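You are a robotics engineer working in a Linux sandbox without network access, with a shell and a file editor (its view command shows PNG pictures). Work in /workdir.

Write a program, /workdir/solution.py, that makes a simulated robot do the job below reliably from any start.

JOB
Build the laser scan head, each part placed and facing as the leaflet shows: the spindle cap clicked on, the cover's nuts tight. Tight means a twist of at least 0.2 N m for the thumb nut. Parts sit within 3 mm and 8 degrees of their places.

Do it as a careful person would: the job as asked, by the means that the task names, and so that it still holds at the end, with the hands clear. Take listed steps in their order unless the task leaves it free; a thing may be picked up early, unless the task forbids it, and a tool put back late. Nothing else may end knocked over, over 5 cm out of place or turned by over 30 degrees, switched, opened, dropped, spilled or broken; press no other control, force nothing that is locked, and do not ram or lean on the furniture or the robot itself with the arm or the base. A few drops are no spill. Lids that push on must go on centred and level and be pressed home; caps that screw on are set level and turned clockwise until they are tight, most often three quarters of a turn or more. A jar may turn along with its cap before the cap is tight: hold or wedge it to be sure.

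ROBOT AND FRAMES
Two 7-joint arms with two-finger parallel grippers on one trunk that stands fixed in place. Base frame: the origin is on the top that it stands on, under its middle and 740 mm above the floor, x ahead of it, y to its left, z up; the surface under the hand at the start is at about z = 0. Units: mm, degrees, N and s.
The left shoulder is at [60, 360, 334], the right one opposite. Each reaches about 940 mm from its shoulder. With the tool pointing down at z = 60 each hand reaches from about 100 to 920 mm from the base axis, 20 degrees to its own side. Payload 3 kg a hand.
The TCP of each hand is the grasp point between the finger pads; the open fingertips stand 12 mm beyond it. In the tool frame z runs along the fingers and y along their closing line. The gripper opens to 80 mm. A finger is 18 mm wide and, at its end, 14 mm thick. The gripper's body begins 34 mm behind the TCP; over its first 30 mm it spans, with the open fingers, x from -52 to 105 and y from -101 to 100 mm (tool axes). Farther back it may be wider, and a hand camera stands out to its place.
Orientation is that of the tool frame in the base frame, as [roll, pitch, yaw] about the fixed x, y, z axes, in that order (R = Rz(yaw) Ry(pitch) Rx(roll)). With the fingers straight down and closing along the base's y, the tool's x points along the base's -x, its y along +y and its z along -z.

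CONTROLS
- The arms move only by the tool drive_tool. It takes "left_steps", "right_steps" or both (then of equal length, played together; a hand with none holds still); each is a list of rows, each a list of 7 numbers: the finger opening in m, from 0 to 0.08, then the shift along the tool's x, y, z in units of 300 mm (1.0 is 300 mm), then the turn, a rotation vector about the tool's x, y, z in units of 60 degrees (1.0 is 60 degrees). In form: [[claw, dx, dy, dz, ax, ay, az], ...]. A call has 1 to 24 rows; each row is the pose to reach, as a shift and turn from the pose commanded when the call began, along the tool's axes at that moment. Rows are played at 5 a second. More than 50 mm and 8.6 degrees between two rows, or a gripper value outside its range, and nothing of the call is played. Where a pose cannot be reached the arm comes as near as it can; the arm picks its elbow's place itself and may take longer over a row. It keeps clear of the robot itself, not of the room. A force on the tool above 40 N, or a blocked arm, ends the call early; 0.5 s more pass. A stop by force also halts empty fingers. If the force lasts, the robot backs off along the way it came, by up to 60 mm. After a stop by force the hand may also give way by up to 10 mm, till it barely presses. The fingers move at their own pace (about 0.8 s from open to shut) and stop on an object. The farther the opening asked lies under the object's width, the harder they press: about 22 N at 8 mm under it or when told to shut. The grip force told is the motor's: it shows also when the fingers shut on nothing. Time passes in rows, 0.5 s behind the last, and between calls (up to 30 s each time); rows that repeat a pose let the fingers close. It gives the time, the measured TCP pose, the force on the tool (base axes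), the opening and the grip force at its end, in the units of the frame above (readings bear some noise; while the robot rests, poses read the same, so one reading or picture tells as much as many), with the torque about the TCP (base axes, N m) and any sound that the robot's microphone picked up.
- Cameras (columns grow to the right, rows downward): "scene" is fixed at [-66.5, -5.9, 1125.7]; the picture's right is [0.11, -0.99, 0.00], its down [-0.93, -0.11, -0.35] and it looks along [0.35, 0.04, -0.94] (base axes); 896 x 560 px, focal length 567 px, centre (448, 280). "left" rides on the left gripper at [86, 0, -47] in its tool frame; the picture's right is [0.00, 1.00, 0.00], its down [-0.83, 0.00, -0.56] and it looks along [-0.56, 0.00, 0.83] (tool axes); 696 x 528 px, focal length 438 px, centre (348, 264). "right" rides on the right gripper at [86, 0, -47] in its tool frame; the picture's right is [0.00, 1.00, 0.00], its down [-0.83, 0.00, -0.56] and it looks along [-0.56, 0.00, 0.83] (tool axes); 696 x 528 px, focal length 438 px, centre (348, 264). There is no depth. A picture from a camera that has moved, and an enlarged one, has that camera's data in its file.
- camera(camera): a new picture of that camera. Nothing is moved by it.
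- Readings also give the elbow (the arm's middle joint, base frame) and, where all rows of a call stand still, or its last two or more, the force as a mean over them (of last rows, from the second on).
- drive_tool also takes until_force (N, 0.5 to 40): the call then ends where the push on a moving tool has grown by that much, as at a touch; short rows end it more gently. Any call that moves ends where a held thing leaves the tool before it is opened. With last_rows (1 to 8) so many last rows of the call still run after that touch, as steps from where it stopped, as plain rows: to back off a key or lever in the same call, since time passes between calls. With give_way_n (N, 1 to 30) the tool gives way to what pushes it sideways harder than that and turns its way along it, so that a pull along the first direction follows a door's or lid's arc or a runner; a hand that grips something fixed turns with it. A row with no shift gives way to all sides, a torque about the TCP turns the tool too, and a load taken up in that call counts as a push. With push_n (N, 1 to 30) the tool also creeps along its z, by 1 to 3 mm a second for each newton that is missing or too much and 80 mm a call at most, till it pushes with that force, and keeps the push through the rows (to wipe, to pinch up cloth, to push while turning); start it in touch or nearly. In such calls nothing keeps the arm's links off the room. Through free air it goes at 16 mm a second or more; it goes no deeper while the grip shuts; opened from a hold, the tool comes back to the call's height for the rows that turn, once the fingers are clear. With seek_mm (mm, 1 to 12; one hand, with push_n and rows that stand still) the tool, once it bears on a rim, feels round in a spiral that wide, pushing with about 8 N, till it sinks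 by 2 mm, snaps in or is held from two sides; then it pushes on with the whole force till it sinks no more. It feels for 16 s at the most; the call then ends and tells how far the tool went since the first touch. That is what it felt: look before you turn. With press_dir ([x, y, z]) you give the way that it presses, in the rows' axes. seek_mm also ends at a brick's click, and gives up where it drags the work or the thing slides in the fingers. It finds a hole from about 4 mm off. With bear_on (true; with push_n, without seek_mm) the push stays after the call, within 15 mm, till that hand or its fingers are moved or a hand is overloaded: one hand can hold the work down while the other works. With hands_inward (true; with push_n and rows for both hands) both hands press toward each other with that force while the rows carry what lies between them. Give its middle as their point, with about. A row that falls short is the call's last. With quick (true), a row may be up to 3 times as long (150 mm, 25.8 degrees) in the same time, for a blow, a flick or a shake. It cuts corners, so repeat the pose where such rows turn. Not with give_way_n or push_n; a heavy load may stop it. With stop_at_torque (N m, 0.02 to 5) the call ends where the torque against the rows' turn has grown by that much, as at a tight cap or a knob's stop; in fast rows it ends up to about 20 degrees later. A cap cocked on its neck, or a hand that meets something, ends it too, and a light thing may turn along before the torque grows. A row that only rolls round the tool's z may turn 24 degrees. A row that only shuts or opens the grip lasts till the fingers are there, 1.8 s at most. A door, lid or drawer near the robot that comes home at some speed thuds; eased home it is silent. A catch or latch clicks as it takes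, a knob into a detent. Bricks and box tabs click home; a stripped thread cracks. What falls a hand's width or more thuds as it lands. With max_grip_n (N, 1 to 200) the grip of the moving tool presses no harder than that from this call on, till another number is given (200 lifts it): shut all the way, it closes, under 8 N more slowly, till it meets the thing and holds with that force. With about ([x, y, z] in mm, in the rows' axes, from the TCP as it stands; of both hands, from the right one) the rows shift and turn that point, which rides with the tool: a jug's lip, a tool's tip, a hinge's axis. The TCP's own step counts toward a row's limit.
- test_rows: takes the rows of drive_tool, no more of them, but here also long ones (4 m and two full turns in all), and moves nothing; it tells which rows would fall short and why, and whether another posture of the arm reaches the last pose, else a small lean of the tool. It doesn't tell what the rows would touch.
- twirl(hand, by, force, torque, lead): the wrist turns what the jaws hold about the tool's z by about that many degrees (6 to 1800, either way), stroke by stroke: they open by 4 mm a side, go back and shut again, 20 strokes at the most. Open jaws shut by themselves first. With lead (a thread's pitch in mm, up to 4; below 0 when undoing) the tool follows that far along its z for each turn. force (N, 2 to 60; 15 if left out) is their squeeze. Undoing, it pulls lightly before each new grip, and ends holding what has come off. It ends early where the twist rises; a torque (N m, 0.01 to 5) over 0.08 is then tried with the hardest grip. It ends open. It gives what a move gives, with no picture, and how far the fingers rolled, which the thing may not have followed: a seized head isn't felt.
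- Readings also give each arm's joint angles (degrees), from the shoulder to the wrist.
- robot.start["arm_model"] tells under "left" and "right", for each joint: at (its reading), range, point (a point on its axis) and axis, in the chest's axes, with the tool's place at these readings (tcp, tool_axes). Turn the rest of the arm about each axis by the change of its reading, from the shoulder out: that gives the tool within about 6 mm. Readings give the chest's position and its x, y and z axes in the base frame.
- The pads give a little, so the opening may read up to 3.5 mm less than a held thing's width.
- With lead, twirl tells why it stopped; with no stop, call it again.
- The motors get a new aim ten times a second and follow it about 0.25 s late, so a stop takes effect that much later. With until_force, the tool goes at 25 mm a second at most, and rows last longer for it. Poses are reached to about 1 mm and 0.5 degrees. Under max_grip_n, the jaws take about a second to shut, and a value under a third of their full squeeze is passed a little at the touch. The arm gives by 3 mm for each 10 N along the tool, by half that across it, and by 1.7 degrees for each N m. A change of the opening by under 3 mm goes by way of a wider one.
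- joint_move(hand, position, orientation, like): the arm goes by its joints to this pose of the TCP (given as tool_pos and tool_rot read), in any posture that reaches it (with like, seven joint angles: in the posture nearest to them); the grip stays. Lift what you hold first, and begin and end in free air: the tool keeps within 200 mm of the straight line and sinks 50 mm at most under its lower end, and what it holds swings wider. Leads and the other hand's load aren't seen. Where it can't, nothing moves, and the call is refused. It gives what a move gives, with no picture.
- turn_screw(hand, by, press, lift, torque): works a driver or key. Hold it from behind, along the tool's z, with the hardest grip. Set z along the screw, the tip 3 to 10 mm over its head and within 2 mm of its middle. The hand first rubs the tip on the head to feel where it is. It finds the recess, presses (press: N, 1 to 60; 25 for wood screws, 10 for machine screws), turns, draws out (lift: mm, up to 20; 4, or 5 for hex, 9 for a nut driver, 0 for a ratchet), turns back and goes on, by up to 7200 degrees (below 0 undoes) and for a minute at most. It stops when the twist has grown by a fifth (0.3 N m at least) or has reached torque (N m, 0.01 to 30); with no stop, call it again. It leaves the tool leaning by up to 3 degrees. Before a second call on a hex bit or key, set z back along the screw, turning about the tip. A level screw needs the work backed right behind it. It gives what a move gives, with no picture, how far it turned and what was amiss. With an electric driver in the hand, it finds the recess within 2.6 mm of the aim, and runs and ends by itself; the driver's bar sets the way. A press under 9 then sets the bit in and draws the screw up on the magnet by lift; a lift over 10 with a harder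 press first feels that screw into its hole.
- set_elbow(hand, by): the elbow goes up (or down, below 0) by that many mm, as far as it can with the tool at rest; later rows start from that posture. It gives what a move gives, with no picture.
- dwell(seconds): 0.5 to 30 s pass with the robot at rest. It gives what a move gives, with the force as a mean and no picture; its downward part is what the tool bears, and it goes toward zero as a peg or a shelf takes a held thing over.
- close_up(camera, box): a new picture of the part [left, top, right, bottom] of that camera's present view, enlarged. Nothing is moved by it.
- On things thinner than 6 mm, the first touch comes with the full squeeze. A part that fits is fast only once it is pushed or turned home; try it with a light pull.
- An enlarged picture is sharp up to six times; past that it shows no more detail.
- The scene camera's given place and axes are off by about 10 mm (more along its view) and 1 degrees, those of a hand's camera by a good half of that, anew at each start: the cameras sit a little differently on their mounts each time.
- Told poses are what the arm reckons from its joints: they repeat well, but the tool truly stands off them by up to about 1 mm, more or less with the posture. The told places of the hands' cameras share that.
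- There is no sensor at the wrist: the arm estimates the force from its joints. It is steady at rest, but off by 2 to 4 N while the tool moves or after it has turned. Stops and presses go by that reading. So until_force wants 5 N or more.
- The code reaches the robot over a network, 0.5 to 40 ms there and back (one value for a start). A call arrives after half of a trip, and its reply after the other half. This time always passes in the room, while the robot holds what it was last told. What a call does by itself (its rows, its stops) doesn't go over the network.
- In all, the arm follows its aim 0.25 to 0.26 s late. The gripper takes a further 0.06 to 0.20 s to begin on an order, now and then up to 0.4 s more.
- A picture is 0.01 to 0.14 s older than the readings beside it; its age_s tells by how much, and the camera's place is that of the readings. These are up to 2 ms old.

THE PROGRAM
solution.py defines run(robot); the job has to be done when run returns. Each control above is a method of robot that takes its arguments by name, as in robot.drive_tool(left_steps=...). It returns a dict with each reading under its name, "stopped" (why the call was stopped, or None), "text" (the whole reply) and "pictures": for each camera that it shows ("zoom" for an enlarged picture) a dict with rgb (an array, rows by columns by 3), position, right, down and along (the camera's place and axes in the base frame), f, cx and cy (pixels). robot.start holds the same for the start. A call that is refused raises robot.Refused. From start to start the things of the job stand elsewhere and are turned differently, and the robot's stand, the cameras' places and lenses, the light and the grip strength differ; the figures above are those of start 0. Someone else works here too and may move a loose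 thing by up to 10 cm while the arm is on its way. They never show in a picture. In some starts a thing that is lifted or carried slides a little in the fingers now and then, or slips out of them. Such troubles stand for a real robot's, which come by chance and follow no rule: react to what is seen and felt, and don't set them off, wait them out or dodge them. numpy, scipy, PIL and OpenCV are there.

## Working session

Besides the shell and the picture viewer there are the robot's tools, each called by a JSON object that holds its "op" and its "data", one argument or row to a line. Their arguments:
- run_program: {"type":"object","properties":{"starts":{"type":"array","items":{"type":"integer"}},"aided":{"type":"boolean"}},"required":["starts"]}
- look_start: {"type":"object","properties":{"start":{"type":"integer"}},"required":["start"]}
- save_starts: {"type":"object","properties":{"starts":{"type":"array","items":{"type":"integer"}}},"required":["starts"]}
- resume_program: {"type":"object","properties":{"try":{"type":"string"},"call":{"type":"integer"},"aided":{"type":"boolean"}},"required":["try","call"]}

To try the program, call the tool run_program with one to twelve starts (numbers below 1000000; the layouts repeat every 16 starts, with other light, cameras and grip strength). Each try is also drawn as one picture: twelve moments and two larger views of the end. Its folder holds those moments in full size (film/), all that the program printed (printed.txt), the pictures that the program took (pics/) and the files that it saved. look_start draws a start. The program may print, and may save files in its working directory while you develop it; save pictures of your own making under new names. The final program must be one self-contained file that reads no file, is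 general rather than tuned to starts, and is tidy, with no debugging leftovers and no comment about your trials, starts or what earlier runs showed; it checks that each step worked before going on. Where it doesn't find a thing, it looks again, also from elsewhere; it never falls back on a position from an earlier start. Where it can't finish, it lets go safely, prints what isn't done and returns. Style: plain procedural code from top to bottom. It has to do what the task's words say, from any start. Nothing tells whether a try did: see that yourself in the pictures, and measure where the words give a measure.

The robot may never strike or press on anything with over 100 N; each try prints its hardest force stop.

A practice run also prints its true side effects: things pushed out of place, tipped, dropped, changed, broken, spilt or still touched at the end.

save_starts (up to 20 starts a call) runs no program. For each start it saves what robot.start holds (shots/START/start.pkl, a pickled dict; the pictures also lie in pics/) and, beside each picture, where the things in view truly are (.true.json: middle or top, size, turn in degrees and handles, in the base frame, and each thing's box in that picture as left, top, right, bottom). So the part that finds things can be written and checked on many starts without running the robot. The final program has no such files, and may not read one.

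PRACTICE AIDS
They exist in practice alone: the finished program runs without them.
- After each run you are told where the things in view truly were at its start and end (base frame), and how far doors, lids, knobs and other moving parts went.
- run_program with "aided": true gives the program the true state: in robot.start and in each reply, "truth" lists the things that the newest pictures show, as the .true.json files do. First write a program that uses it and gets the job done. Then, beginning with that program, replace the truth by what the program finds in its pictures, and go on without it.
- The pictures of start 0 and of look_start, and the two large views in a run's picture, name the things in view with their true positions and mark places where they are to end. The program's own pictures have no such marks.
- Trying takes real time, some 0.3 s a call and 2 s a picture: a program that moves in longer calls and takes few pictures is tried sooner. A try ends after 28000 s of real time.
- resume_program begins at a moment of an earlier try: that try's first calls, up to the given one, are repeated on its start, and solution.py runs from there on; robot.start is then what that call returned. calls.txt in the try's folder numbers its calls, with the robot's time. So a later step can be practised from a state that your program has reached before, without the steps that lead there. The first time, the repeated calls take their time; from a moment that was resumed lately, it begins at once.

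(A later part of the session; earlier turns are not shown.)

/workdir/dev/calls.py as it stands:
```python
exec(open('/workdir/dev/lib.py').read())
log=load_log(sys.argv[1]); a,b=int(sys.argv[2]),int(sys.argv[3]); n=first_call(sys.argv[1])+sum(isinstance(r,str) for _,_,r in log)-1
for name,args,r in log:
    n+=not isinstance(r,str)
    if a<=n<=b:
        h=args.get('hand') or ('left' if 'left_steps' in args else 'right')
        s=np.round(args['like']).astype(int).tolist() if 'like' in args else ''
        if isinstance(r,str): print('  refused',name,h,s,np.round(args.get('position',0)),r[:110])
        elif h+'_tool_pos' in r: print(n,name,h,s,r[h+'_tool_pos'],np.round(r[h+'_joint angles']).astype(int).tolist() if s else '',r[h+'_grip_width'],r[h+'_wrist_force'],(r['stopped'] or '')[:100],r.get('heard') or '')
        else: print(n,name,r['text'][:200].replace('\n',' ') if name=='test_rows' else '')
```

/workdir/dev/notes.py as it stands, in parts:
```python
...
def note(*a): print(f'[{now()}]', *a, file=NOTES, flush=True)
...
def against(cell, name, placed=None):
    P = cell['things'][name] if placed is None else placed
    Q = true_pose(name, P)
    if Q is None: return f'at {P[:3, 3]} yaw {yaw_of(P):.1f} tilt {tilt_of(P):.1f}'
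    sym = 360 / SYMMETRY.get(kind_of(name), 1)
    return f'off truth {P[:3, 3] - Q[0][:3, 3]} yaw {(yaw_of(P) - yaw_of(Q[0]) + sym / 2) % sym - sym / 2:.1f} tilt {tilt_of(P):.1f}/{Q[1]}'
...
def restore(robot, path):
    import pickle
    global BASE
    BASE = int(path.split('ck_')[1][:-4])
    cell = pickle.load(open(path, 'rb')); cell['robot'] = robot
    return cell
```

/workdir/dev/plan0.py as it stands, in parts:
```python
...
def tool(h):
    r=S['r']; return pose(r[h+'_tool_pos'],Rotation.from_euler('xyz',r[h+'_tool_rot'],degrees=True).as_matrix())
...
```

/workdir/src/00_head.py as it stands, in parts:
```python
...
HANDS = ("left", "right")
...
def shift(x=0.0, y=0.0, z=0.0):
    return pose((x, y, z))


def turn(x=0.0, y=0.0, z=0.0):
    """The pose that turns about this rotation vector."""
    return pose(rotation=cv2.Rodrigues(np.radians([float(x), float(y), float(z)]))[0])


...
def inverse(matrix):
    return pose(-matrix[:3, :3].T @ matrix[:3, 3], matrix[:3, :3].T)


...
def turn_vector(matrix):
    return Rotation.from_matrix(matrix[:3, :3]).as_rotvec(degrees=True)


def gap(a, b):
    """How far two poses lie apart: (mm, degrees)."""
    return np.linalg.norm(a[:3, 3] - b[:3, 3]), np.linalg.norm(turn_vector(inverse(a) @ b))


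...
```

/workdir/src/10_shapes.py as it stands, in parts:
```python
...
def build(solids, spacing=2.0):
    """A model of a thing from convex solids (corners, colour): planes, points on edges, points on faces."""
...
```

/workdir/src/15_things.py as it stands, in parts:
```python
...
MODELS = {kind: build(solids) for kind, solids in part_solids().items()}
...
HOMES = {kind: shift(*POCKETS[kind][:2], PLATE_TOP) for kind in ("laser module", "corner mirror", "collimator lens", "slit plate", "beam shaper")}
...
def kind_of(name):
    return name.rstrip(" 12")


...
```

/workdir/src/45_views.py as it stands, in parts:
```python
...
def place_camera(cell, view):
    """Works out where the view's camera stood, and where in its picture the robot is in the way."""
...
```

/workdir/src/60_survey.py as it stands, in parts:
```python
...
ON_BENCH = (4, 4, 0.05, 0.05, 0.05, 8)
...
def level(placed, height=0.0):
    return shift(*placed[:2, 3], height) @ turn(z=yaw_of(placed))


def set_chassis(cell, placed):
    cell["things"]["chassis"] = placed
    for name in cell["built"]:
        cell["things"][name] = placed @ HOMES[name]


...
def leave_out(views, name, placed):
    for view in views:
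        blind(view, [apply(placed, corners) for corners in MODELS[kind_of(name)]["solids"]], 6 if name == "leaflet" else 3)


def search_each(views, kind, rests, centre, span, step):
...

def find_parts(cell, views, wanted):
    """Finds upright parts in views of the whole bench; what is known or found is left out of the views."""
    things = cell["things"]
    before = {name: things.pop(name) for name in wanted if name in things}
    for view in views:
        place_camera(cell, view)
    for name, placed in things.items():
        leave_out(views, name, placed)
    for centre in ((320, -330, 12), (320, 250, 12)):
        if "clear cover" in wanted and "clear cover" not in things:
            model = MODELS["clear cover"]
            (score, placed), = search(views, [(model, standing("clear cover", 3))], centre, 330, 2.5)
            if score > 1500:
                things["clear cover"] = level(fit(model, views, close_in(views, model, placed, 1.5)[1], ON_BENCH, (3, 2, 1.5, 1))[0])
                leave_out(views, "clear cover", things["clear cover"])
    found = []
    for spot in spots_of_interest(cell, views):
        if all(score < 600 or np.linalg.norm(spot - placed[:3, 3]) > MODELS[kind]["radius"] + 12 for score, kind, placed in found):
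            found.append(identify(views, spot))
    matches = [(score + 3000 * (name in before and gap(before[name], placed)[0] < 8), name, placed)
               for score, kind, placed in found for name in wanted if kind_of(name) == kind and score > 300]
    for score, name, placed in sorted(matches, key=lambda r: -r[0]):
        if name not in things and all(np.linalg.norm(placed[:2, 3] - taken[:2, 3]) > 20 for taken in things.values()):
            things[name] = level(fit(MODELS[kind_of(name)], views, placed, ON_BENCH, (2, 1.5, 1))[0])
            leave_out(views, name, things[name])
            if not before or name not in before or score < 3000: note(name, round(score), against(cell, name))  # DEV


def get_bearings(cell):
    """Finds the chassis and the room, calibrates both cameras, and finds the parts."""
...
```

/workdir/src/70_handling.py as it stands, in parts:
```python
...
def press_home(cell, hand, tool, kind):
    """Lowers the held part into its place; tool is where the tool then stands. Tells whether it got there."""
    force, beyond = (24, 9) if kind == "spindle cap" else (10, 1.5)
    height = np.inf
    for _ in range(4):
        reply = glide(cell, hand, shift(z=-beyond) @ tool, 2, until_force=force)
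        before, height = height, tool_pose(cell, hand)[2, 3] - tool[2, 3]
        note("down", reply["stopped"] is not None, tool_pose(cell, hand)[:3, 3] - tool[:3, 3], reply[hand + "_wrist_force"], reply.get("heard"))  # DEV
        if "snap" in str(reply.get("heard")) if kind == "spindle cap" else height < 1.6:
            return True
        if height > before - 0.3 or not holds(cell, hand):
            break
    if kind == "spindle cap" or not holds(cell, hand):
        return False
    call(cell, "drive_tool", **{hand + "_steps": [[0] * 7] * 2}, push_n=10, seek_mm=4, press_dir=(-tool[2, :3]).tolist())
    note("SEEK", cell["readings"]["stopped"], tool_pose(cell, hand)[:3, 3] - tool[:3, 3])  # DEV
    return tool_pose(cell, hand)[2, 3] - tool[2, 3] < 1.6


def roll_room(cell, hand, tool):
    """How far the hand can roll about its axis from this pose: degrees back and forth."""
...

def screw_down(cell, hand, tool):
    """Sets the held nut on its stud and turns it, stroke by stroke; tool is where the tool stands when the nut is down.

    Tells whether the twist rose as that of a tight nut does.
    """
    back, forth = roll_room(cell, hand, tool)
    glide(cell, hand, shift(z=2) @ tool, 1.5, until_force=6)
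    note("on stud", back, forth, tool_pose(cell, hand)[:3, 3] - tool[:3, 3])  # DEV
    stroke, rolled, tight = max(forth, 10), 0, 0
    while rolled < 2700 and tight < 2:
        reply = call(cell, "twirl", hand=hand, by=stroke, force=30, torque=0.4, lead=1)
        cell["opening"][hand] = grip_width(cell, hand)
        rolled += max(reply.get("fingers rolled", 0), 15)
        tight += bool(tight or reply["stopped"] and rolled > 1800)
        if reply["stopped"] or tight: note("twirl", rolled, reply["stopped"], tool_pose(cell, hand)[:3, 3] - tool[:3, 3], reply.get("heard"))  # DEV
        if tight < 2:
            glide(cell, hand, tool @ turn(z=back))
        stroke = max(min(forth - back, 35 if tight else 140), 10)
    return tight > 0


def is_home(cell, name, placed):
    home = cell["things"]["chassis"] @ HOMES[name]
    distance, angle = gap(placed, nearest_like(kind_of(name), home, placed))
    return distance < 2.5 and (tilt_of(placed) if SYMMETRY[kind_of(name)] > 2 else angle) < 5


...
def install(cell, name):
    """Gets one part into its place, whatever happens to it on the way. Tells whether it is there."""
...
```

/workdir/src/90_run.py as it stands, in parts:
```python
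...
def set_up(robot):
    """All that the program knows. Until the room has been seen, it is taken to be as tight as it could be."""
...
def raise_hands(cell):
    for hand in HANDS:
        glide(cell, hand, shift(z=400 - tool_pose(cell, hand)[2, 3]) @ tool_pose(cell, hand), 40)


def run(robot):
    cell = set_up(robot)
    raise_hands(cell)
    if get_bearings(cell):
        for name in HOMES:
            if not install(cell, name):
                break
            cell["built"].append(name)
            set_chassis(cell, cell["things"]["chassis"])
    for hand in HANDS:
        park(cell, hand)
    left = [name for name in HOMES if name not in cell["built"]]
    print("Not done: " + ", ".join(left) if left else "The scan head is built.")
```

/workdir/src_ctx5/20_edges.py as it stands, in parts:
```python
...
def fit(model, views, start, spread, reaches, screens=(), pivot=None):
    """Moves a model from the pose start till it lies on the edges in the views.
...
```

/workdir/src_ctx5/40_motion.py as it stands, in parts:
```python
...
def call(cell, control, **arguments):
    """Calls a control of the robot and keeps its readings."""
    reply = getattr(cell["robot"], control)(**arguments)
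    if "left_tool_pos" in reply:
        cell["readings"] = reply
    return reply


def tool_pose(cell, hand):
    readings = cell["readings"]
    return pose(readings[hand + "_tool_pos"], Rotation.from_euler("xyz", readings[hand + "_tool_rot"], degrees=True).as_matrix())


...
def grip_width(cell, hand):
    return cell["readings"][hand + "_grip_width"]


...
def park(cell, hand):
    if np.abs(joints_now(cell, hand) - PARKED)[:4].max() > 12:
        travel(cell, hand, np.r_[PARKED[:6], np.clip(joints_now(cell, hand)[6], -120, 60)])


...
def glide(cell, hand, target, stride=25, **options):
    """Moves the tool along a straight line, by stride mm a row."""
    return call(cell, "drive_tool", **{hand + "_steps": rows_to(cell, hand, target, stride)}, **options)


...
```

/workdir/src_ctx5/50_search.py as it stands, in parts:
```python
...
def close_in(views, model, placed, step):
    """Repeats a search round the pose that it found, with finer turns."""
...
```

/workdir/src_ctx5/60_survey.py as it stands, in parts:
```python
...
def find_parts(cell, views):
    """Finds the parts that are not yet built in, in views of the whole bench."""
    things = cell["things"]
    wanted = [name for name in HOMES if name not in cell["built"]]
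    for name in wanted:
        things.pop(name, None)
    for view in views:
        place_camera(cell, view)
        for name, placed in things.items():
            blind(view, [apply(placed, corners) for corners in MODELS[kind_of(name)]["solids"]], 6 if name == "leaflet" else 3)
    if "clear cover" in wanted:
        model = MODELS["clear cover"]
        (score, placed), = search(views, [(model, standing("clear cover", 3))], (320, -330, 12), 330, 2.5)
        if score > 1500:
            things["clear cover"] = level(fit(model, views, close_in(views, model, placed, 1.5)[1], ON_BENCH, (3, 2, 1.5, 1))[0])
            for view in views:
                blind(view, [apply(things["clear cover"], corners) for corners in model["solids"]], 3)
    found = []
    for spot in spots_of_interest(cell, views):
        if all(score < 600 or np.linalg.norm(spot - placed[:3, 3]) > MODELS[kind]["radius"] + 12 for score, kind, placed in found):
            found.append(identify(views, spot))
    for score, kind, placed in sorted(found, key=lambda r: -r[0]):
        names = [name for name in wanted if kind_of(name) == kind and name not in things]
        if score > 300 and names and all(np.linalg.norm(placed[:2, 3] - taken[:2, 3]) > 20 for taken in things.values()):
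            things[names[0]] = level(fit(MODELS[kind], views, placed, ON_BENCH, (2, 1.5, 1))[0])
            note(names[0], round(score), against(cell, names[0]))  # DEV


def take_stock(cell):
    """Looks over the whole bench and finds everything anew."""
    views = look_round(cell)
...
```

```bash
cd /workdir
sed -n '/\[167\] LOST/,/\[262\]/p' runs/025_start48/notes.txt | grep -v "chassis\|lifted\|shut" | cut -c1-150; sed -n '/PLAN spindle/,/\[392\]/p' runs/025_start48/notes.txt | grep "hold\|down\|seated\|shut"| cut -c1-150; python dev/calls.py 025_start48 221 224; ls runs/025_start48/ck*|tr '\n' ' ' | sed 's/runs.025_start48.//g'
```

```text
[167] LOST beam shaper 0.0 None None
[201] leads beam shaper [(1680, [267.0, 362.0]), (-282, [369.0, -48.0]), (-196, [356.0, -120.0]), (-286, [360.0, 439.0]), (-239, [357.0, -113.0]), (-4
[213]   lies beam shaper 1782 0.62 [-0.    1.   -0.01] off truth [ -6.53 -16.    16.42] yaw 0.0 tilt 90.4/90
[213]   lies beam shaper 1777 0.62 [-0.    1.   -0.01] off truth [ -6.51 -16.02  16.44] yaw 0.1 tilt 90.5/90
[213]   lies beam shaper 1544 0.52 [0.   1.   0.01] off truth [ 7.93 18.1  16.17] yaw 0.1 tilt 89.6/90
[213] PLAN beam shaper ('beam shaper', 'left', 'turn', 7.8, 14.6, 144, [-41.0, 16.0, 4.0, 149.0, 25.0, 67.0, 9.0])
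[220] find again beam shaper 1317 0.88 off truth [ -6.79 -16.54  17.01] yaw -0.2 tilt 90.4/90
[222] find again beam shaper 1171 0.84 off truth [ -6.82 -16.58  17.52] yaw -0.1 tilt 90.4/90
[223] STOPPED at grip [8.39 0.2 ]
[224] PLAN beam shaper ('beam shaper', 'left', 'turn', 8.2, 14.6, 131, [-33.0, 1.0, 1.0, 160.0, 27.0, 57.0, -167.0])
[228] find again beam shaper 1855 0.93 off truth [ -6.63 -15.71  16.74] yaw -0.1 tilt 90.4/90
[230] find again beam shaper 1116 0.88 off truth [ -7.56 -15.83  16.43] yaw -1.1 tilt 90.4/90
[237] hold 0.81 [0.16 0.22 0.09] [-0.01 -0.01  0.13] off truth [ 0.76 -0.77  0.53] yaw 0.6 tilt 1.4/1
[239] stood True [ 0.04 -0.24  1.24] [-0.7, 0.0, 1.2]
[264]   lies beam shaper 2043 0.64 [-0. -0.  1.] off truth [0.65 0.84 0.16] yaw -0.0 tilt 0.2/0
[264]   lies beam shaper 2036 0.64 [0. 0. 1.] off truth [0.65 0.84 0.16] yaw -0.0 tilt 0.2/0
[264]   lies beam shaper 1463 0.57 [-0. -0. -1.] off truth [ 0.72  0.79 37.04] yaw 0.0 tilt 179.8/0
[264] PLAN beam shaper ('beam shaper', 'right', 'seat', 7.1, 32.0, 180, [70.0, 17.0, -0.0, 131.0, -0.0, 31.0, 26.0])
[268] find again beam shaper 1884 0.96 off truth [0.26 0.8  0.48] yaw -0.3 tilt 0.0/0
[270] find again beam shaper 2128 0.93 off truth [0.08 0.48 0.61] yaw -0.3 tilt 0.0/0
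[277] hold 0.75 [ 0.27 -0.14  0.32] [-0.    0.1   0.13] off truth [ 0.58 -0.35  0.09] yaw -0.2 tilt 0.1/0
[279] hold 0.8 [-0.02  0.15 -0.28] [-0.09  0.33  0.07] off truth [ 1.    0.73 -0.54] yaw -0.6 tilt 0.3/0
[281] down True [ 0.2  -0.26 -0.16] [-0.8, 0.2, 0.2] None
[284] seated 0.95 [0.2  0.1  0.56] [-0.11  0.06  0.31] off truth [ 0.39  0.11 -0.07] yaw -0.8 tilt 0.1/0
[284] PLAN polygon mirror ('polygon mirror', 'left', 'seat', 0.8, 46.8, 180, [11.0, 10.0, 0.0, 146.0, 0.0, 24.0, 17.0])
[291] find again polygon mirror 1299 0.8 off truth [0.27 0.16 0.56] yaw 0.2 tilt 0.0/0
[293] find again polygon mirror 1282 0.88 off truth [0.07 0.32 0.59] yaw 0.2 tilt 0.0/0
[299] SLID 0.17 0.89
[299] hold 0.89 [ 0.33 -0.13  4.11] [-0.02  0.16 -0.02] off truth [ 1.12 -0.27  0.18] yaw 0.3 tilt 0.3/0
[301] hold 0.87 [ 0.03  0.2  -0.04] [ 0.01 -0.09  0.01] off truth [ 0.69 -0.16  0.52] yaw 0.0 tilt 0.3/0
[303] down False [ 0.04 -0.51  0.28] [0.4, 2.1, 3.0] None
[306] seated 0.89 [0.14 0.34 0.69] [ 0.05 -0.11 -0.12] off truth [0.4  0.57 0.14] yaw 0.3 tilt 0.1/0
[341] leads spindle cap [(1096, [292.0, 382.0]), (-85, [356.0, -151.0]), (-98, [356.0, -149.0]), (-113, [390.0, 419.0]), (-88, [376.0, -45.0]), (-58, 
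[360]   lies spindle cap 1033 0.88 [ 0.   -0.01  1.  ] off truth [-0.02 -0.17  0.11] yaw 6.5 tilt 0.3/0
[360]   lies spindle cap 1033 0.88 [-0.01 -0.    1.  ] off truth [-0.02 -0.17  0.11] yaw 6.5 tilt 0.3/0
[360]   lies spindle cap 1030 0.88 [-0.    0.01  1.  ] off truth [-0.02 -0.17  0.11] yaw 6.5 tilt 0.3/0
[360] PLAN spindle cap ('spindle cap', 'right', 'seat', 3.5, 20.0, 180, [59.0, 62.0, 23.0, 59.0, -23.0, 63.0, -1.0])
[367] find again spindle cap 900 0.89 off truth [0.74 0.3  0.44] yaw -3.3 tilt 0.0/0
[369] find again spindle cap 827 0.9 off truth [ 0.66 -0.16  0.64] yaw -3.0 tilt 0.0/0
[376] hold 0.68 [ 0.55 -0.39  0.58] [ 0.05 -0.04  0.  ] off truth [ 0.83  0.59 -0.13] yaw 9.3 tilt 0.1/0
[378] hold 0.76 [ 0.1   0.32 -0.2 ] [-0.04 -0.15  0.01] off truth [0.77 0.53 0.37] yaw 9.2 tilt 0.1/0
[380] down True [-0.38 -0.34 -0.11] [-0.4, 0.7, -1.3] None
[381] down True [-0.18 -0.04 -0.31] [0.2, -0.5, 0.5] None
[383] hold 0.77 [-0.17 -0.15 -0.49] [ 0.01 -0.1  -0.  ] off truth [ 0.72 -0.06 -0.34] yaw 9.9 tilt 0.1/0
[385] hold 0.77 [ 0.01 -0.08 -0.32] [-0.04 -0.11 -0.  ] off truth [0.88 0.31 0.18] yaw 9.9 tilt 0.1/0
[387] down True [-0.28 -0.07  0.89] [1.4, -0.5, 2.0] snap
[390] seated 0.73 [ 0.21 -0.02  1.15] [-0.8   0.08  0.07] off truth [ 0.43  1.02 -0.3 ] yaw 10.2 tilt 0.3/0
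[390] PLAN beam sensor ('beam sensor', 'right', 'seat', 1.6, 22.0, 180, [60.0, 45.0, -0.0, 83.0, -0.0, 52.0, -50.0])
[394] find again beam sensor 652 0.75 off truth [ 0.42 -0.2   0.39] yaw 0.4 tilt 0.0/0
[396] find again beam sensor 537 0.75 off truth [ 0.72 -0.43  0.52] yaw 0.5 tilt 0.0/0
[402] hold 0.84 [-0.17  0.16 -0.15] [-0.05 -0.02  0.04] off truth [ 1.38 -0.15  0.78] yaw 0.1 tilt 0.2/0
[404] hold 0.8 [0.02 0.07 0.13] [-0.02  0.02  0.06] off truth [1.37 0.41 0.34] yaw -0.5 tilt 0.4/0
[406] down True [0.15 0.34 0.03] [0.8, -0.1, -1.5] None
[409] seated 0.77 [ 0.25 -0.08  0.57] [ 0.4  -0.47  0.35] off truth [ 0.78 -0.56  0.21] yaw -0.7 tilt 0.1/0
[409] PLAN sloped mirror ('sloped mirror', 'left', 'seat', 2.8, 50.0, 180, [-17.0, -9.0, -0.0, 170.0, 0.0, 20.0, 23.0])
[416] find again sloped mirror 1717 0.85 off truth [0.88 0.12 0.15] yaw -0.3 tilt 0.0/0
[418] find again sloped mirror 2218 0.83 off truth [ 0.84 -0.07 -0.11] yaw -0.2 tilt 0.0/0
[425] hold 0.89 [ 0.32 -0.02  0.13] [ 0.11  0.1  -0.26] off truth [-0.05 -0.07 -0.25] yaw 0.8 tilt 0.2/0
[427] hold 0.86 [0.08 0.08 0.02] [ 0.    0.03 -0.01] off truth [0.44 0.2  0.02] yaw 0.3 tilt 0.3/0
[429] down False [ 0.07 -0.34 -0.08] [-0.1, 1.0, 0.1] None
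[432] seated 0.8 [-0.46  0.1   0.32] [-0.06  0.44 -0.02] off truth [ 0.24 -0.4   0.11] yaw 0.3 tilt 0.1/0
[432] PLAN scan lens ('scan lens', 'right', 'seat', 0.6, 56.0, 180, [54.0, 39.0, -0.0, 93.0, -0.0, 47.0, -56.0])
[439] find again scan lens 1990 0.91 off truth [0.88 0.19 0.6 ] yaw -0.0 tilt 0.0/0
[441] find again scan lens 2043 0.92 off truth [ 1.21 -0.24  0.61] yaw -0.0 tilt 0.0/0
[447] hold 0.9 [0.2  0.34 0.34] [-0.15 -0.    0.12] off truth [ 0.32 -0.01  0.08] yaw -0.0 tilt 0.2/0
[449] hold 0.82 [ 0.02 -0.19 -0.19] [-0.09  0.46 -0.18] off truth [0.49 0.39 0.37] yaw -0.4 tilt 0.6/0
[451] down False [0.02 0.2  0.28] [0.9, -0.9, 3.0] None
[454] seated 0.83 [-0.13 -0.34  0.76] [-0.3  -0.24 -0.33] off truth [ 0.6   0.14 -0.11] yaw 0.3 tilt 0.0/0
[454] PLAN clear cover ('clear cover', 'left', 'seat', 0.5, 16.0, 180, [73.0, 59.0, 0.0, 59.0, 0.0, 62.0, -46.0])
[461] find again clear cover 1547 0.75 off truth [ 0.2  -0.02 -0.27] yaw 0.6 tilt 0.0/0
[463] find again clear cover 1562 0.65 off truth [ 0.02 -0.78 -0.28] yaw 0.2 tilt 0.1/0
[471] hold 0.77 [ 0.2  -0.31  0.05] [ 0.04 -0.03 -0.11] off truth [-0.47 -0.08  0.27] yaw 0.1 tilt 0.1/0
[473] hold 0.74 [ 0.11  0.21 -0.1 ] [-0.03 -0.02  0.12] off truth [-0.31  0.48  0.17] yaw -0.0 tilt 0.1/0
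[475] down False [ 0.25 -0.4   0.47] [1.5, 0.9, 3.3] None
[478] seated 0.9 [-0.65 -0.1  -1.14] [-0.25  0.47  0.25] off truth [-0.22  0.44 -0.3 ] yaw 0.3 tilt 0.1/0
[478] PLAN thumb nut 1 ('thumb nut 1', 'right', 'seat', 3.5, 25.5, 180, [-1.0, 8.0, -0.0, 149.0, -0.0, 23.0, -83.0])
[485] find again thumb nut 1 835 0.72 off truth [ 0.72 -0.63  0.49] yaw 5.2 tilt 0.0/0
[487] find again thumb nut 1 898 0.76 off truth [ 0.98 -0.83  1.11] yaw 0.3 tilt 0.0/0
[495] hold 0.66 [0.1  0.44 0.57] [-0.03  0.03  0.04] off truth [1.25 0.1  0.64] yaw 7.4 tilt 0.2/0
[497] hold 0.57 [-0.04 -0.02 -0.05] [ 0.03 -0.02  0.03] off truth [1.1  0.32 0.29] yaw 7.2 tilt 0.2/0
[499] on stud 0 80 [ 0.22 -0.39  6.21]
[514] twirl 575.0 the force on the tool passed its limit at 40 N (the readings are from after the stop); the commanded pose is now the measured one [ 
[565] seated 0.15 [0.47 0.3  0.49] [-0.25 -0.4  -0.03] off truth [19.01  2.54 -1.32] yaw 4.2 tilt 0.1/0
[565] PLAN thumb nut 2 ('thumb nut 2', 'left', 'seat', 1.4, 25.5, 180, [54.0, 42.0, 0.0, 91.0, 0.0, 47.0, 78.0])
[572] find again thumb nut 2 925 0.68 off truth [-0.18 -0.35  0.56] yaw 8.3 tilt 0.0/0
[574] find again thumb nut 2 1061 0.7 off truth [-0.3  -0.26  0.96] yaw 3.4 tilt 0.0/0
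[580] hold 0.72 [-0.14 -0.07  0.24] [ 0.04 -0.24  0.04] off truth [-0.84  0.06  0.92] yaw -4.8 tilt 0.2/0
[371] shut 19.0 of 20 29.5
[376] hold 0.68 [ 0.55 -0.39  0.58] [ 0.05 -0.04  0.  ] off truth [ 0.83  0.59 -0.13] yaw 9.3 tilt 0.1/0
[378] hold 0.76 [ 0.1   0.32 -0.2 ] [-0.04 -0.15  0.01] off truth [0.77 0.53 0.37] yaw 9.2 tilt 0.1/0
[380] down True [-0.38 -0.34 -0.11] [-0.4, 0.7, -1.3] None
[381] down True [-0.18 -0.04 -0.31] [0.2, -0.5, 0.5] None
[383] hold 0.77 [-0.17 -0.15 -0.49] [ 0.01 -0.1  -0.  ] off truth [ 0.72 -0.06 -0.34] yaw 9.9 tilt 0.1/0
[385] hold 0.77 [ 0.01 -0.08 -0.32] [-0.04 -0.11 -0.  ] off truth [0.88 0.31 0.18] yaw 9.9 tilt 0.1/0
[387] down True [-0.28 -0.07  0.89] [1.4, -0.5, 2.0] snap
[390] seated 0.73 [ 0.21 -0.02  1.15] [-0.8   0.08  0.07] off truth [ 0.43  1.02 -0.3 ] yaw 10.2 tilt 0.3/0
[398] shut 21.4 of 22 30.2
[402] hold 0.84 [-0.17  0.16 -0.15] [-0.05 -0.02  0.04] off truth [ 1.38 -0.15  0.78] yaw 0.1 tilt 0.2/0
[404] hold 0.8 [0.02 0.07 0.13] [-0.02  0.02  0.06] off truth [1.37 0.41 0.34] yaw -0.5 tilt 0.4/0
[406] down True [0.15 0.34 0.03] [0.8, -0.1, -1.5] None
[409] seated 0.77 [ 0.25 -0.08  0.57] [ 0.4  -0.47  0.35] off truth [ 0.78 -0.56  0.21] yaw -0.7 tilt 0.1/0
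[420] shut 49.6 of 50 29.6
[425] hold 0.89 [ 0.32 -0.02  0.13] [ 0.11  0.1  -0.26] off truth [-0.05 -0.07 -0.25] yaw 0.8 tilt 0.2/0
[427] hold 0.86 [0.08 0.08 0.02] [ 0.    0.03 -0.01] off truth [0.44 0.2  0.02] yaw 0.3 tilt 0.3/0
[429] down False [ 0.07 -0.34 -0.08] [-0.1, 1.0, 0.1] None
[432] seated 0.8 [-0.46  0.1   0.32] [-0.06  0.44 -0.02] off truth [ 0.24 -0.4   0.11] yaw 0.3 tilt 0.1/0
[443] shut 55.8 of 56 29.9
[447] hold 0.9 [0.2  0.34 0.34] [-0.15 -0.    0.12] off truth [ 0.32 -0.01  0.08] yaw -0.0 tilt 0.2/0
[449] hold 0.82 [ 0.02 -0.19 -0.19] [-0.09  0.46 -0.18] off truth [0.49 0.39 0.37] yaw -0.4 tilt 0.6/0
[451] down False [0.02 0.2  0.28] [0.9, -0.9, 3.0] None
[454] seated 0.83 [-0.13 -0.34  0.76] [-0.3  -0.24 -0.33] off truth [ 0.6   0.14 -0.11] yaw 0.3 tilt 0.0/0
[465] shut 16.0 of 16 30.1
[471] hold 0.77 [ 0.2  -0.31  0.05] [ 0.04 -0.03 -0.11] off truth [-0.47 -0.08  0.27] yaw 0.1 tilt 0.1/0
[473] hold 0.74 [ 0.11  0.21 -0.1 ] [-0.03 -0.02  0.12] off truth [-0.31  0.48  0.17] yaw -0.0 tilt 0.1/0
[475] down False [ 0.25 -0.4   0.47] [1.5, 0.9, 3.3] None
[478] seated 0.9 [-0.65 -0.1  -1.14] [-0.25  0.47  0.25] off truth [-0.22  0.44 -0.3 ] yaw 0.3 tilt 0.1/0
[489] shut 25.2 of 25.5 29.9
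[495] hold 0.66 [0.1  0.44 0.57] [-0.03  0.03  0.04] off truth [1.25 0.1  0.64] yaw 7.4 tilt 0.2/0
[497] hold 0.57 [-0.04 -0.02 -0.05] [ 0.03 -0.02  0.03] off truth [1.1  0.32 0.29] yaw 7.2 tilt 0.2/0
[542] twirl 1675.0 the grip shut on nothing [ 3.02 -7.79 -1.79] None
[544] twirl 1690.0 the jaws are shut, and hold nothing [ 2.52 -0.59 -0.69] None
[546] twirl 1705.0 the jaws are shut, and hold nothing [ 2.22  0.21 -0.59] None
[548] twirl 1720.0 the jaws are shut, and hold nothing [ 2.42  0.11 -0.49] None
[550] twirl 1735.0 the jaws are shut, and hold nothing [ 2.02  0.01 -0.29] None
[552] twirl 1750.0 the jaws are shut, and hold nothing [ 2.02  0.21 -0.39] None
[554] twirl 1765.0 the jaws are shut, and hold nothing [ 2.12  0.01 -0.19] None
[556] twirl 1780.0 the jaws are shut, and hold nothing [ 2.12  0.01 -1.09] None
[558] twirl 1795.0 the jaws are shut, and hold nothing [ 1.82  0.21 -0.39] None
[560] twirl 1810.0 the jaws are shut, and hold nothing [ 1.92  0.41 -0.39] None
[562] twirl 1825.0 the jaws are shut, and hold nothing [ 2.12  0.61 -1.09] None
[565] seated 0.15 [0.47 0.3  0.49] [-0.25 -0.4  -0.03] off truth [19.01  2.54 -1.32] yaw 4.2 tilt 0.1/0
[576] shut 24.5 of 25.5 30.1
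[580] hold 0.72 [-0.14 -0.07  0.24] [ 0.04 -0.24  0.04] off truth [-0.84  0.06  0.92] yaw -4.8 tilt 0.2/0
221 drive_tool left  [291.5, 422.3, 51.5]  25.8 [-0.9, -1.3, 1.7]  
222 camera 
223 drive_tool left  [278.2, 391.2, 29.2]  25.8 [-1.0, 1.2, 3.1] stopped in row 4 (left hand): the force on the tool changed by as much as was asked; the commanded p 
224 drive_tool left  [304.5, 453.6, 75.5]  25.8 [-1.5, 1.9, -1.1]  
ck_117.pkl ck_136.pkl ck_158.pkl ck_167.pkl ck_201.pkl ck_213.pkl ck_224.pkl ck_241.pkl ck_264.pkl ck_284.pkl ck_306.pkl ck_341.pkl ck_360.pkl ck_390.pkl ck_409.pkl ck_432.pkl ck_454.pkl ck_478.pkl ck_565.pkl ck_59.pkl ck_79.pkl ck_95.pkl 
```

```bash
cd /workdir && cat > dev/edit.py <<'EOF'
def sub(path, old, new):
    path='/workdir/src/'+path; s=open(path).read(); assert s.count(old)==1,(path,old,s.count(old)); open(path,'w').write(s.replace(old,new))
def between(path,a,b,new):
    path='/workdir/src/'+path; s=open(path).read(); i=s.index(a); j=s.index(b,i+1) if b else len(s); open(path,'w').write(s[:i]+new+s[j:])
EOF
python - <<'EOF'
exec(open('/workdir/dev/edit.py').read())
sub('60_survey.py','''    before = {name: things.pop(name) for name in wanted if name in things}
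    for view in views:
        place_camera(cell, view)
''','''    for view in views:
        place_camera(cell, view)
    doubted = {name: things.pop(name) for name in wanted if name in things and not is_there(views, name, things[name])}
''')
sub('60_survey.py','''    matches = [(score + 3000 * (name in before and gap(before[name], placed)[0] < 8), name, placed)
               for score, kind, placed in found for name in wanted if kind_of(name) == kind and score > 300]
    for score, name, placed in sorted(matches, key=lambda r: -r[0]):
        if name not in things and all(np.linalg.norm(placed[:2, 3] - taken[:2, 3]) > 20 for taken in things.values()):
            things[name] = level(fit(MODELS[kind_of(name)], views, placed, ON_BENCH, (2, 1.5, 1))[0])
            leave_out(views, name, things[name])
            if not before or name not in before or score < 3000: note(name, round(score), against(cell, name))  # DEV
''','''    for score, kind, placed in sorted(found, key=lambda r: -r[0]):
        names = [name for name in wanted if kind_of(name) == kind and name not in things]
        if score > 300 and names and all(np.linalg.norm(placed[:2, 3] - taken[:2, 3]) > 20 for taken in things.values()):
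            things[names[0]] = level(fit(MODELS[kind], views, placed, ON_BENCH, (2, 1.5, 1))[0])
            leave_out(views, names[0], things[names[0]])
            note(names[0], round(score), against(cell, names[0]))  # DEV
    if doubted: note("DOUBTED", list(doubted))  # DEV
    things.update(doubted | things)
''')
sub('60_survey.py','''    found = []
    for spot in spots_of_interest(cell, views):
''','''    found = []
    for spot in spots_of_interest(cell, views) if any(name not in things for name in wanted) else ():
''')
sub('60_survey.py','''def find_parts(''','''def is_there(views, name, placed):
    score, found = close_in(views, MODELS[kind_of(name)], placed, 1.5)
    return score > 250 and gap(found, placed)[0] < 8


def find_parts(''')
between('70_handling.py','def screw_down','def is_home','''def stroke(cell, hand, opening, angle, stride, **options):
    """Sets the fingers and then rolls the tool about its axis, by stride degrees a row."""
    cell["opening"][hand] = opening
    rolls = np.linspace(0, angle, int(abs(angle) / stride) + 2).tolist()
    return call(cell, "drive_tool", **{hand + "_steps": [[opening / 1000, 0, 0, 0, 0, 0, roll / 60] for roll in rolls]}, **options)


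def screw_down(cell, hand, tool):
    """Sets the held nut on its stud and turns it, stroke by stroke; tool is where the tool stands when the nut is down.

    Tells whether the twist rose as that of a tight nut does, in two strokes running.
    """
    def roll():
        return turn_vector(inverse(tool) @ tool_pose(cell, hand))[2]

    back, forth = roll_room(cell, hand, tool)
    glide(cell, hand, shift(z=2) @ tool, 1.5, until_force=6)
    note("on stud", back, forth, tool_pose(cell, hand)[:3, 3] - tool[:3, 3])  # DEV
    stroke(cell, hand, 0, forth, 10)
    rolled, stops = forth, 0
    while rolled < 2500 and stops < 2:
        stroke(cell, hand, 38, back - roll(), 22)
        if gap(tool_pose(cell, hand), tool)[0] > 0.8:
            glide(cell, hand, tool @ turn(z=back))
        reply = stroke(cell, hand, 0, forth - back, 22) if rolled < 1600 else stroke(cell, hand, 0, forth - back, 7, stop_at_torque=0.35)
        rolled += max(roll() - back, 20)
        stops = stops + 1 if reply["stopped"] and rolled > 1800 else 0
        if reply["stopped"] or rolled > 1700: note("stroke", round(rolled), round(roll() - back), (reply["stopped"] or "")[30:70], tool_pose(cell, hand)[:3, 3] - tool[:3, 3], reply[hand + "_moment"][2], grip_width(cell, hand), reply.get("heard"))  # DEV
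        if grip_width(cell, hand) < 20:
            return False
    return stops == 2


''')
sub('70_handling.py','force, beyond = (24, 9) if','force, beyond = (29, 11) if')
between('90_run.py','def run(robot)',None,'''def build_up(cell):
    """Installs the parts in the leaflet's order, up to the first that fails."""
    for name in [name for name in HOMES if name not in cell["built"]]:
        if not install(cell, name):
            return
        cell["built"].append(name)
        set_chassis(cell, cell["things"]["chassis"])


def run(robot):
    cell = set_up(robot)
    raise_hands(cell)
    if get_bearings(cell):
        build_up(cell)
    for hand in HANDS:
        park(cell, hand)
    left = [name for name in HOMES if name not in cell["built"]]
    print("Not done: " + ", ".join(left) if left else "The scan head is built.")
''')
EOF
cat > dev/resume.sh <<'EOF'
#!/bin/bash
# dev/resume.sh RUN CK [python statements run before build_up]
cat > /workdir/dev/x_resume.py <<EOT

def run(robot):
    cell = restore(robot, '/workdir/runs/$1/ck_$2.pkl')
    if 'left_tool_pos' in robot.start: cell['readings'] = robot.start
$3
    build_up(cell)
    for hand in HANDS: park(cell, hand)
    print('left', [n for n in HOMES if n not in cell['built']])
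EOT
/workdir/build.sh dev dev/x_resume.py
EOF
chmod +x dev/resume.sh; dev/resume.sh 025_start48 478
```

```text
1897 solution.py
```

{"op": "resume_program", "data": {
  "try": "runs/025_start48",
  "call": 478,
  "aided": true
}}

```text
start 48: the program ran to its end; ended at 948 s after 145 calls; force stops 0; side effects: none; picture: runs/026_start48/film.png
truly, at the start (base frame, mm): scan head chassis middle [218.0, -58.0, 36.0], turned 170.0 degrees; laser module middle [358.0, 304.0, 21.0], turned 80.0 degrees; collimator lens middle [252.0, 109.0, 21.0], turned -53.0 degrees; slit plate middle [145.0, 120.0, 21.0], turned -14.0 degrees; beam shaper middle [237.0, 336.0, 18.0], turned -7.0 degrees; corner mirror middle [177.0, 185.0, 20.0], turned 56.0 degrees; scan lens middle [460.0, 202.0, 18.0], turned 111.0 degrees; sloped mirror middle [373.0, 456.0, 18.0], turned 40.0 degrees; beam sensor middle [420.0, 268.0, 16.0], turned 110.0 degrees; polygon mirror middle [507.0, 273.0, 7.0], turned 36.0 degrees; clear cover middle [284.0, -386.0, 12.0], turned 60.0 degrees; spindle cap middle [294.0, 384.0, 8.0], turned -99.0 degrees; thumb nut middle [500.0, -366.0, 9.0], turned 112.0 degrees; thumb nut middle [471.0, -201.0, 9.0], turned -38.0 degrees; leaflet middle [631.0, -68.0, 133.0], turned -96.0 degrees
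truly, at the end (base frame, mm): scan head chassis middle [216.0, -59.0, 36.0], turned 171.0 degrees; laser module middle [290.0, -121.0, 35.0], turned 171.0 degrees; collimator lens middle [239.0, -113.0, 35.0], turned -9.0 degrees; slit plate middle [202.0, -107.0, 35.0], turned -9.0 degrees; beam shaper middle [164.0, -101.0, 32.0], turned -9.0 degrees; corner mirror middle [119.0, -94.0, 34.0], turned 171.0 degrees; scan lens middle [210.0, -21.0, 32.0], turned 170.0 degrees; sloped mirror middle [263.0, -30.0, 32.0], turned 170.0 degrees; beam sensor middle [314.0, -24.0, 30.0], turned 171.0 degrees; polygon mirror middle [142.0, -11.0, 39.0], turned -129.0 degrees; clear cover middle [215.0, -59.0, 74.0], turned -9.0 degrees; spindle cap middle [143.0, -10.0, 54.0], turned -65.0 degrees; thumb nut middle [89.0, -38.0, 75.0], turned 10.0 degrees; thumb nut middle [342.0, -80.0, 75.0], turned 76.0 degrees
left []
cpu 10 calls 146
```

```bash
cd /workdir; grep "stroke\|on stud\|seated\|PLAN\|LOST" runs/026_start48/notes.txt | cut -c1-150
```

```text
[478] PLAN thumb nut 1 ('thumb nut 1', 'right', 'seat', 3.5, 25.5, 180, [-1.0, 8.0, -0.0, 149.0, -0.0, 23.0, -83.0])
[499] on stud 0 80 [ 0.01 -0.52  6.21]
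[546] stroke 1762 80  [-1.09 -0.52 -0.99] 0.11 24.5 None
[548] stroke 1842 80  [-1.19 -0.02 -0.09] 0.13 24.5 None
[551] stroke 1922 80  [-1.59 -1.22  0.31] 0.27 25.5 None
[553] stroke 1987 66 : the torque grew by the amount asked; t [-1.19 -1.52  0.01] -0.09 24.8 None
[556] stroke 2009 22  the torque grew by the amount asked; th [-0.19 -1.72 -0.39] -0.27 24.5 None
[559] seated 0.66 [ 0.15 -0.    0.28] [-0.06 -0.65 -0.43] off truth [ 3.05  1.48 -0.49] yaw -0.8 tilt 0.1/0
[559] PLAN thumb nut 2 ('thumb nut 2', 'left', 'seat', 1.4, 25.5, 180, [54.0, 42.0, 0.0, 91.0, 0.0, 47.0, 78.0])
[578] on stud -85 55 [0.62 0.5  6.42]
[609] stroke 1738 140  [-0.78  1.   -0.78] 0.07 24.5 None
[611] stroke 1878 140  [-0.88  1.   -0.68] 0.01 24.5 None
[613] stroke 2018 140  [-0.88  1.2  -0.98] 0.16 24.5 None
[616] stroke 2038 20 the torque grew by the amount asked; the [-0.78 -0.3   0.72] -0.43 24.5 None
[618] stroke 2060 22 the torque grew by the amount asked; the [-1.38 -0.8   0.72] -0.06 24.5 None
[621] seated 0.75 [-0.04 -0.46  1.14] [ 0.77 -0.26 -0.26] off truth [ 0.09 -0.06 -0.05] yaw 4.7 tilt 0.1/0
```

```bash
cd /workdir && for r in 023_start25 023_start27 023_start29 023_start32 024_start27 025_start48 025_start45 026_start48; do echo $r $(ls -l --time-style=+%H:%M:%S runs/$r/solution.py runs/$r/film.png runs/$r/log.pkl 2>/dev/null| awk '{print $6}') ck: $(ls -lrt --time-style=+%H:%M:%S runs/$r/ck_* 2>/dev/null| awk '{print $6}' | sed -n '1p;$p'); done; ls -lrt --time-style=+%H:%M:%S runs/025_start45/ck_* | awk '{print $6,$7}' | sed 's/runs.025_start45.//' | tr '\n' ' '; du -sh runs; df -h /workdir | tail -1; uptime
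```

```text
023_start25 00:00:00 04:13:46 03:58:34 ck: 04:01:27 04:11:46
023_start27 00:00:00 04:20:14 03:58:34 ck: 04:02:46 04:17:26
023_start29 00:00:00 04:13:23 03:58:33 ck: 04:01:29 04:10:59
023_start32 00:00:00 04:13:26 03:58:33 ck: 04:01:30 04:11:04
024_start27 00:00:00 04:38:01 04:26:07 ck:
025_start48 00:00:00 05:27:39 04:57:33 ck: 04:59:59 05:27:04
025_start45 00:00:00 05:37:47 04:57:35 ck: 05:00:09 05:26:45
026_start48 00:00:00 06:04:10 05:41:11 ck: 05:53:39 05:59:00
05:00:09 ck_59.pkl 05:01:09 ck_81.pkl 05:01:49 ck_100.pkl 05:02:30 ck_120.pkl 05:02:53 ck_132.pkl 05:04:22 ck_166.pkl 05:05:16 ck_188.pkl 05:05:58 ck_206.pkl 05:06:30 ck_229.pkl 05:07:17 ck_252.pkl 05:08:00 ck_274.pkl 05:08:45 ck_296.pkl 05:09:41 ck_317.pkl 05:10:30 ck_336.pkl 05:11:16 ck_360.pkl 05:12:02 ck_381.pkl 05:12:36 ck_400.pkl 05:13:58 ck_416.pkl 05:14:59 ck_442.pkl 05:15:18 ck_450.pkl 05:15:21 ck_452.pkl 05:16:43 ck_487.pkl 05:17:34 ck_509.pkl 05:26:45 ck_561.pkl 2.4G	runs
/dev/vda        252G  3.9G   78G   5% /
 06:05:09 up  7:08,  0 users,  load average: 0.00, 0.00, 0.00
```

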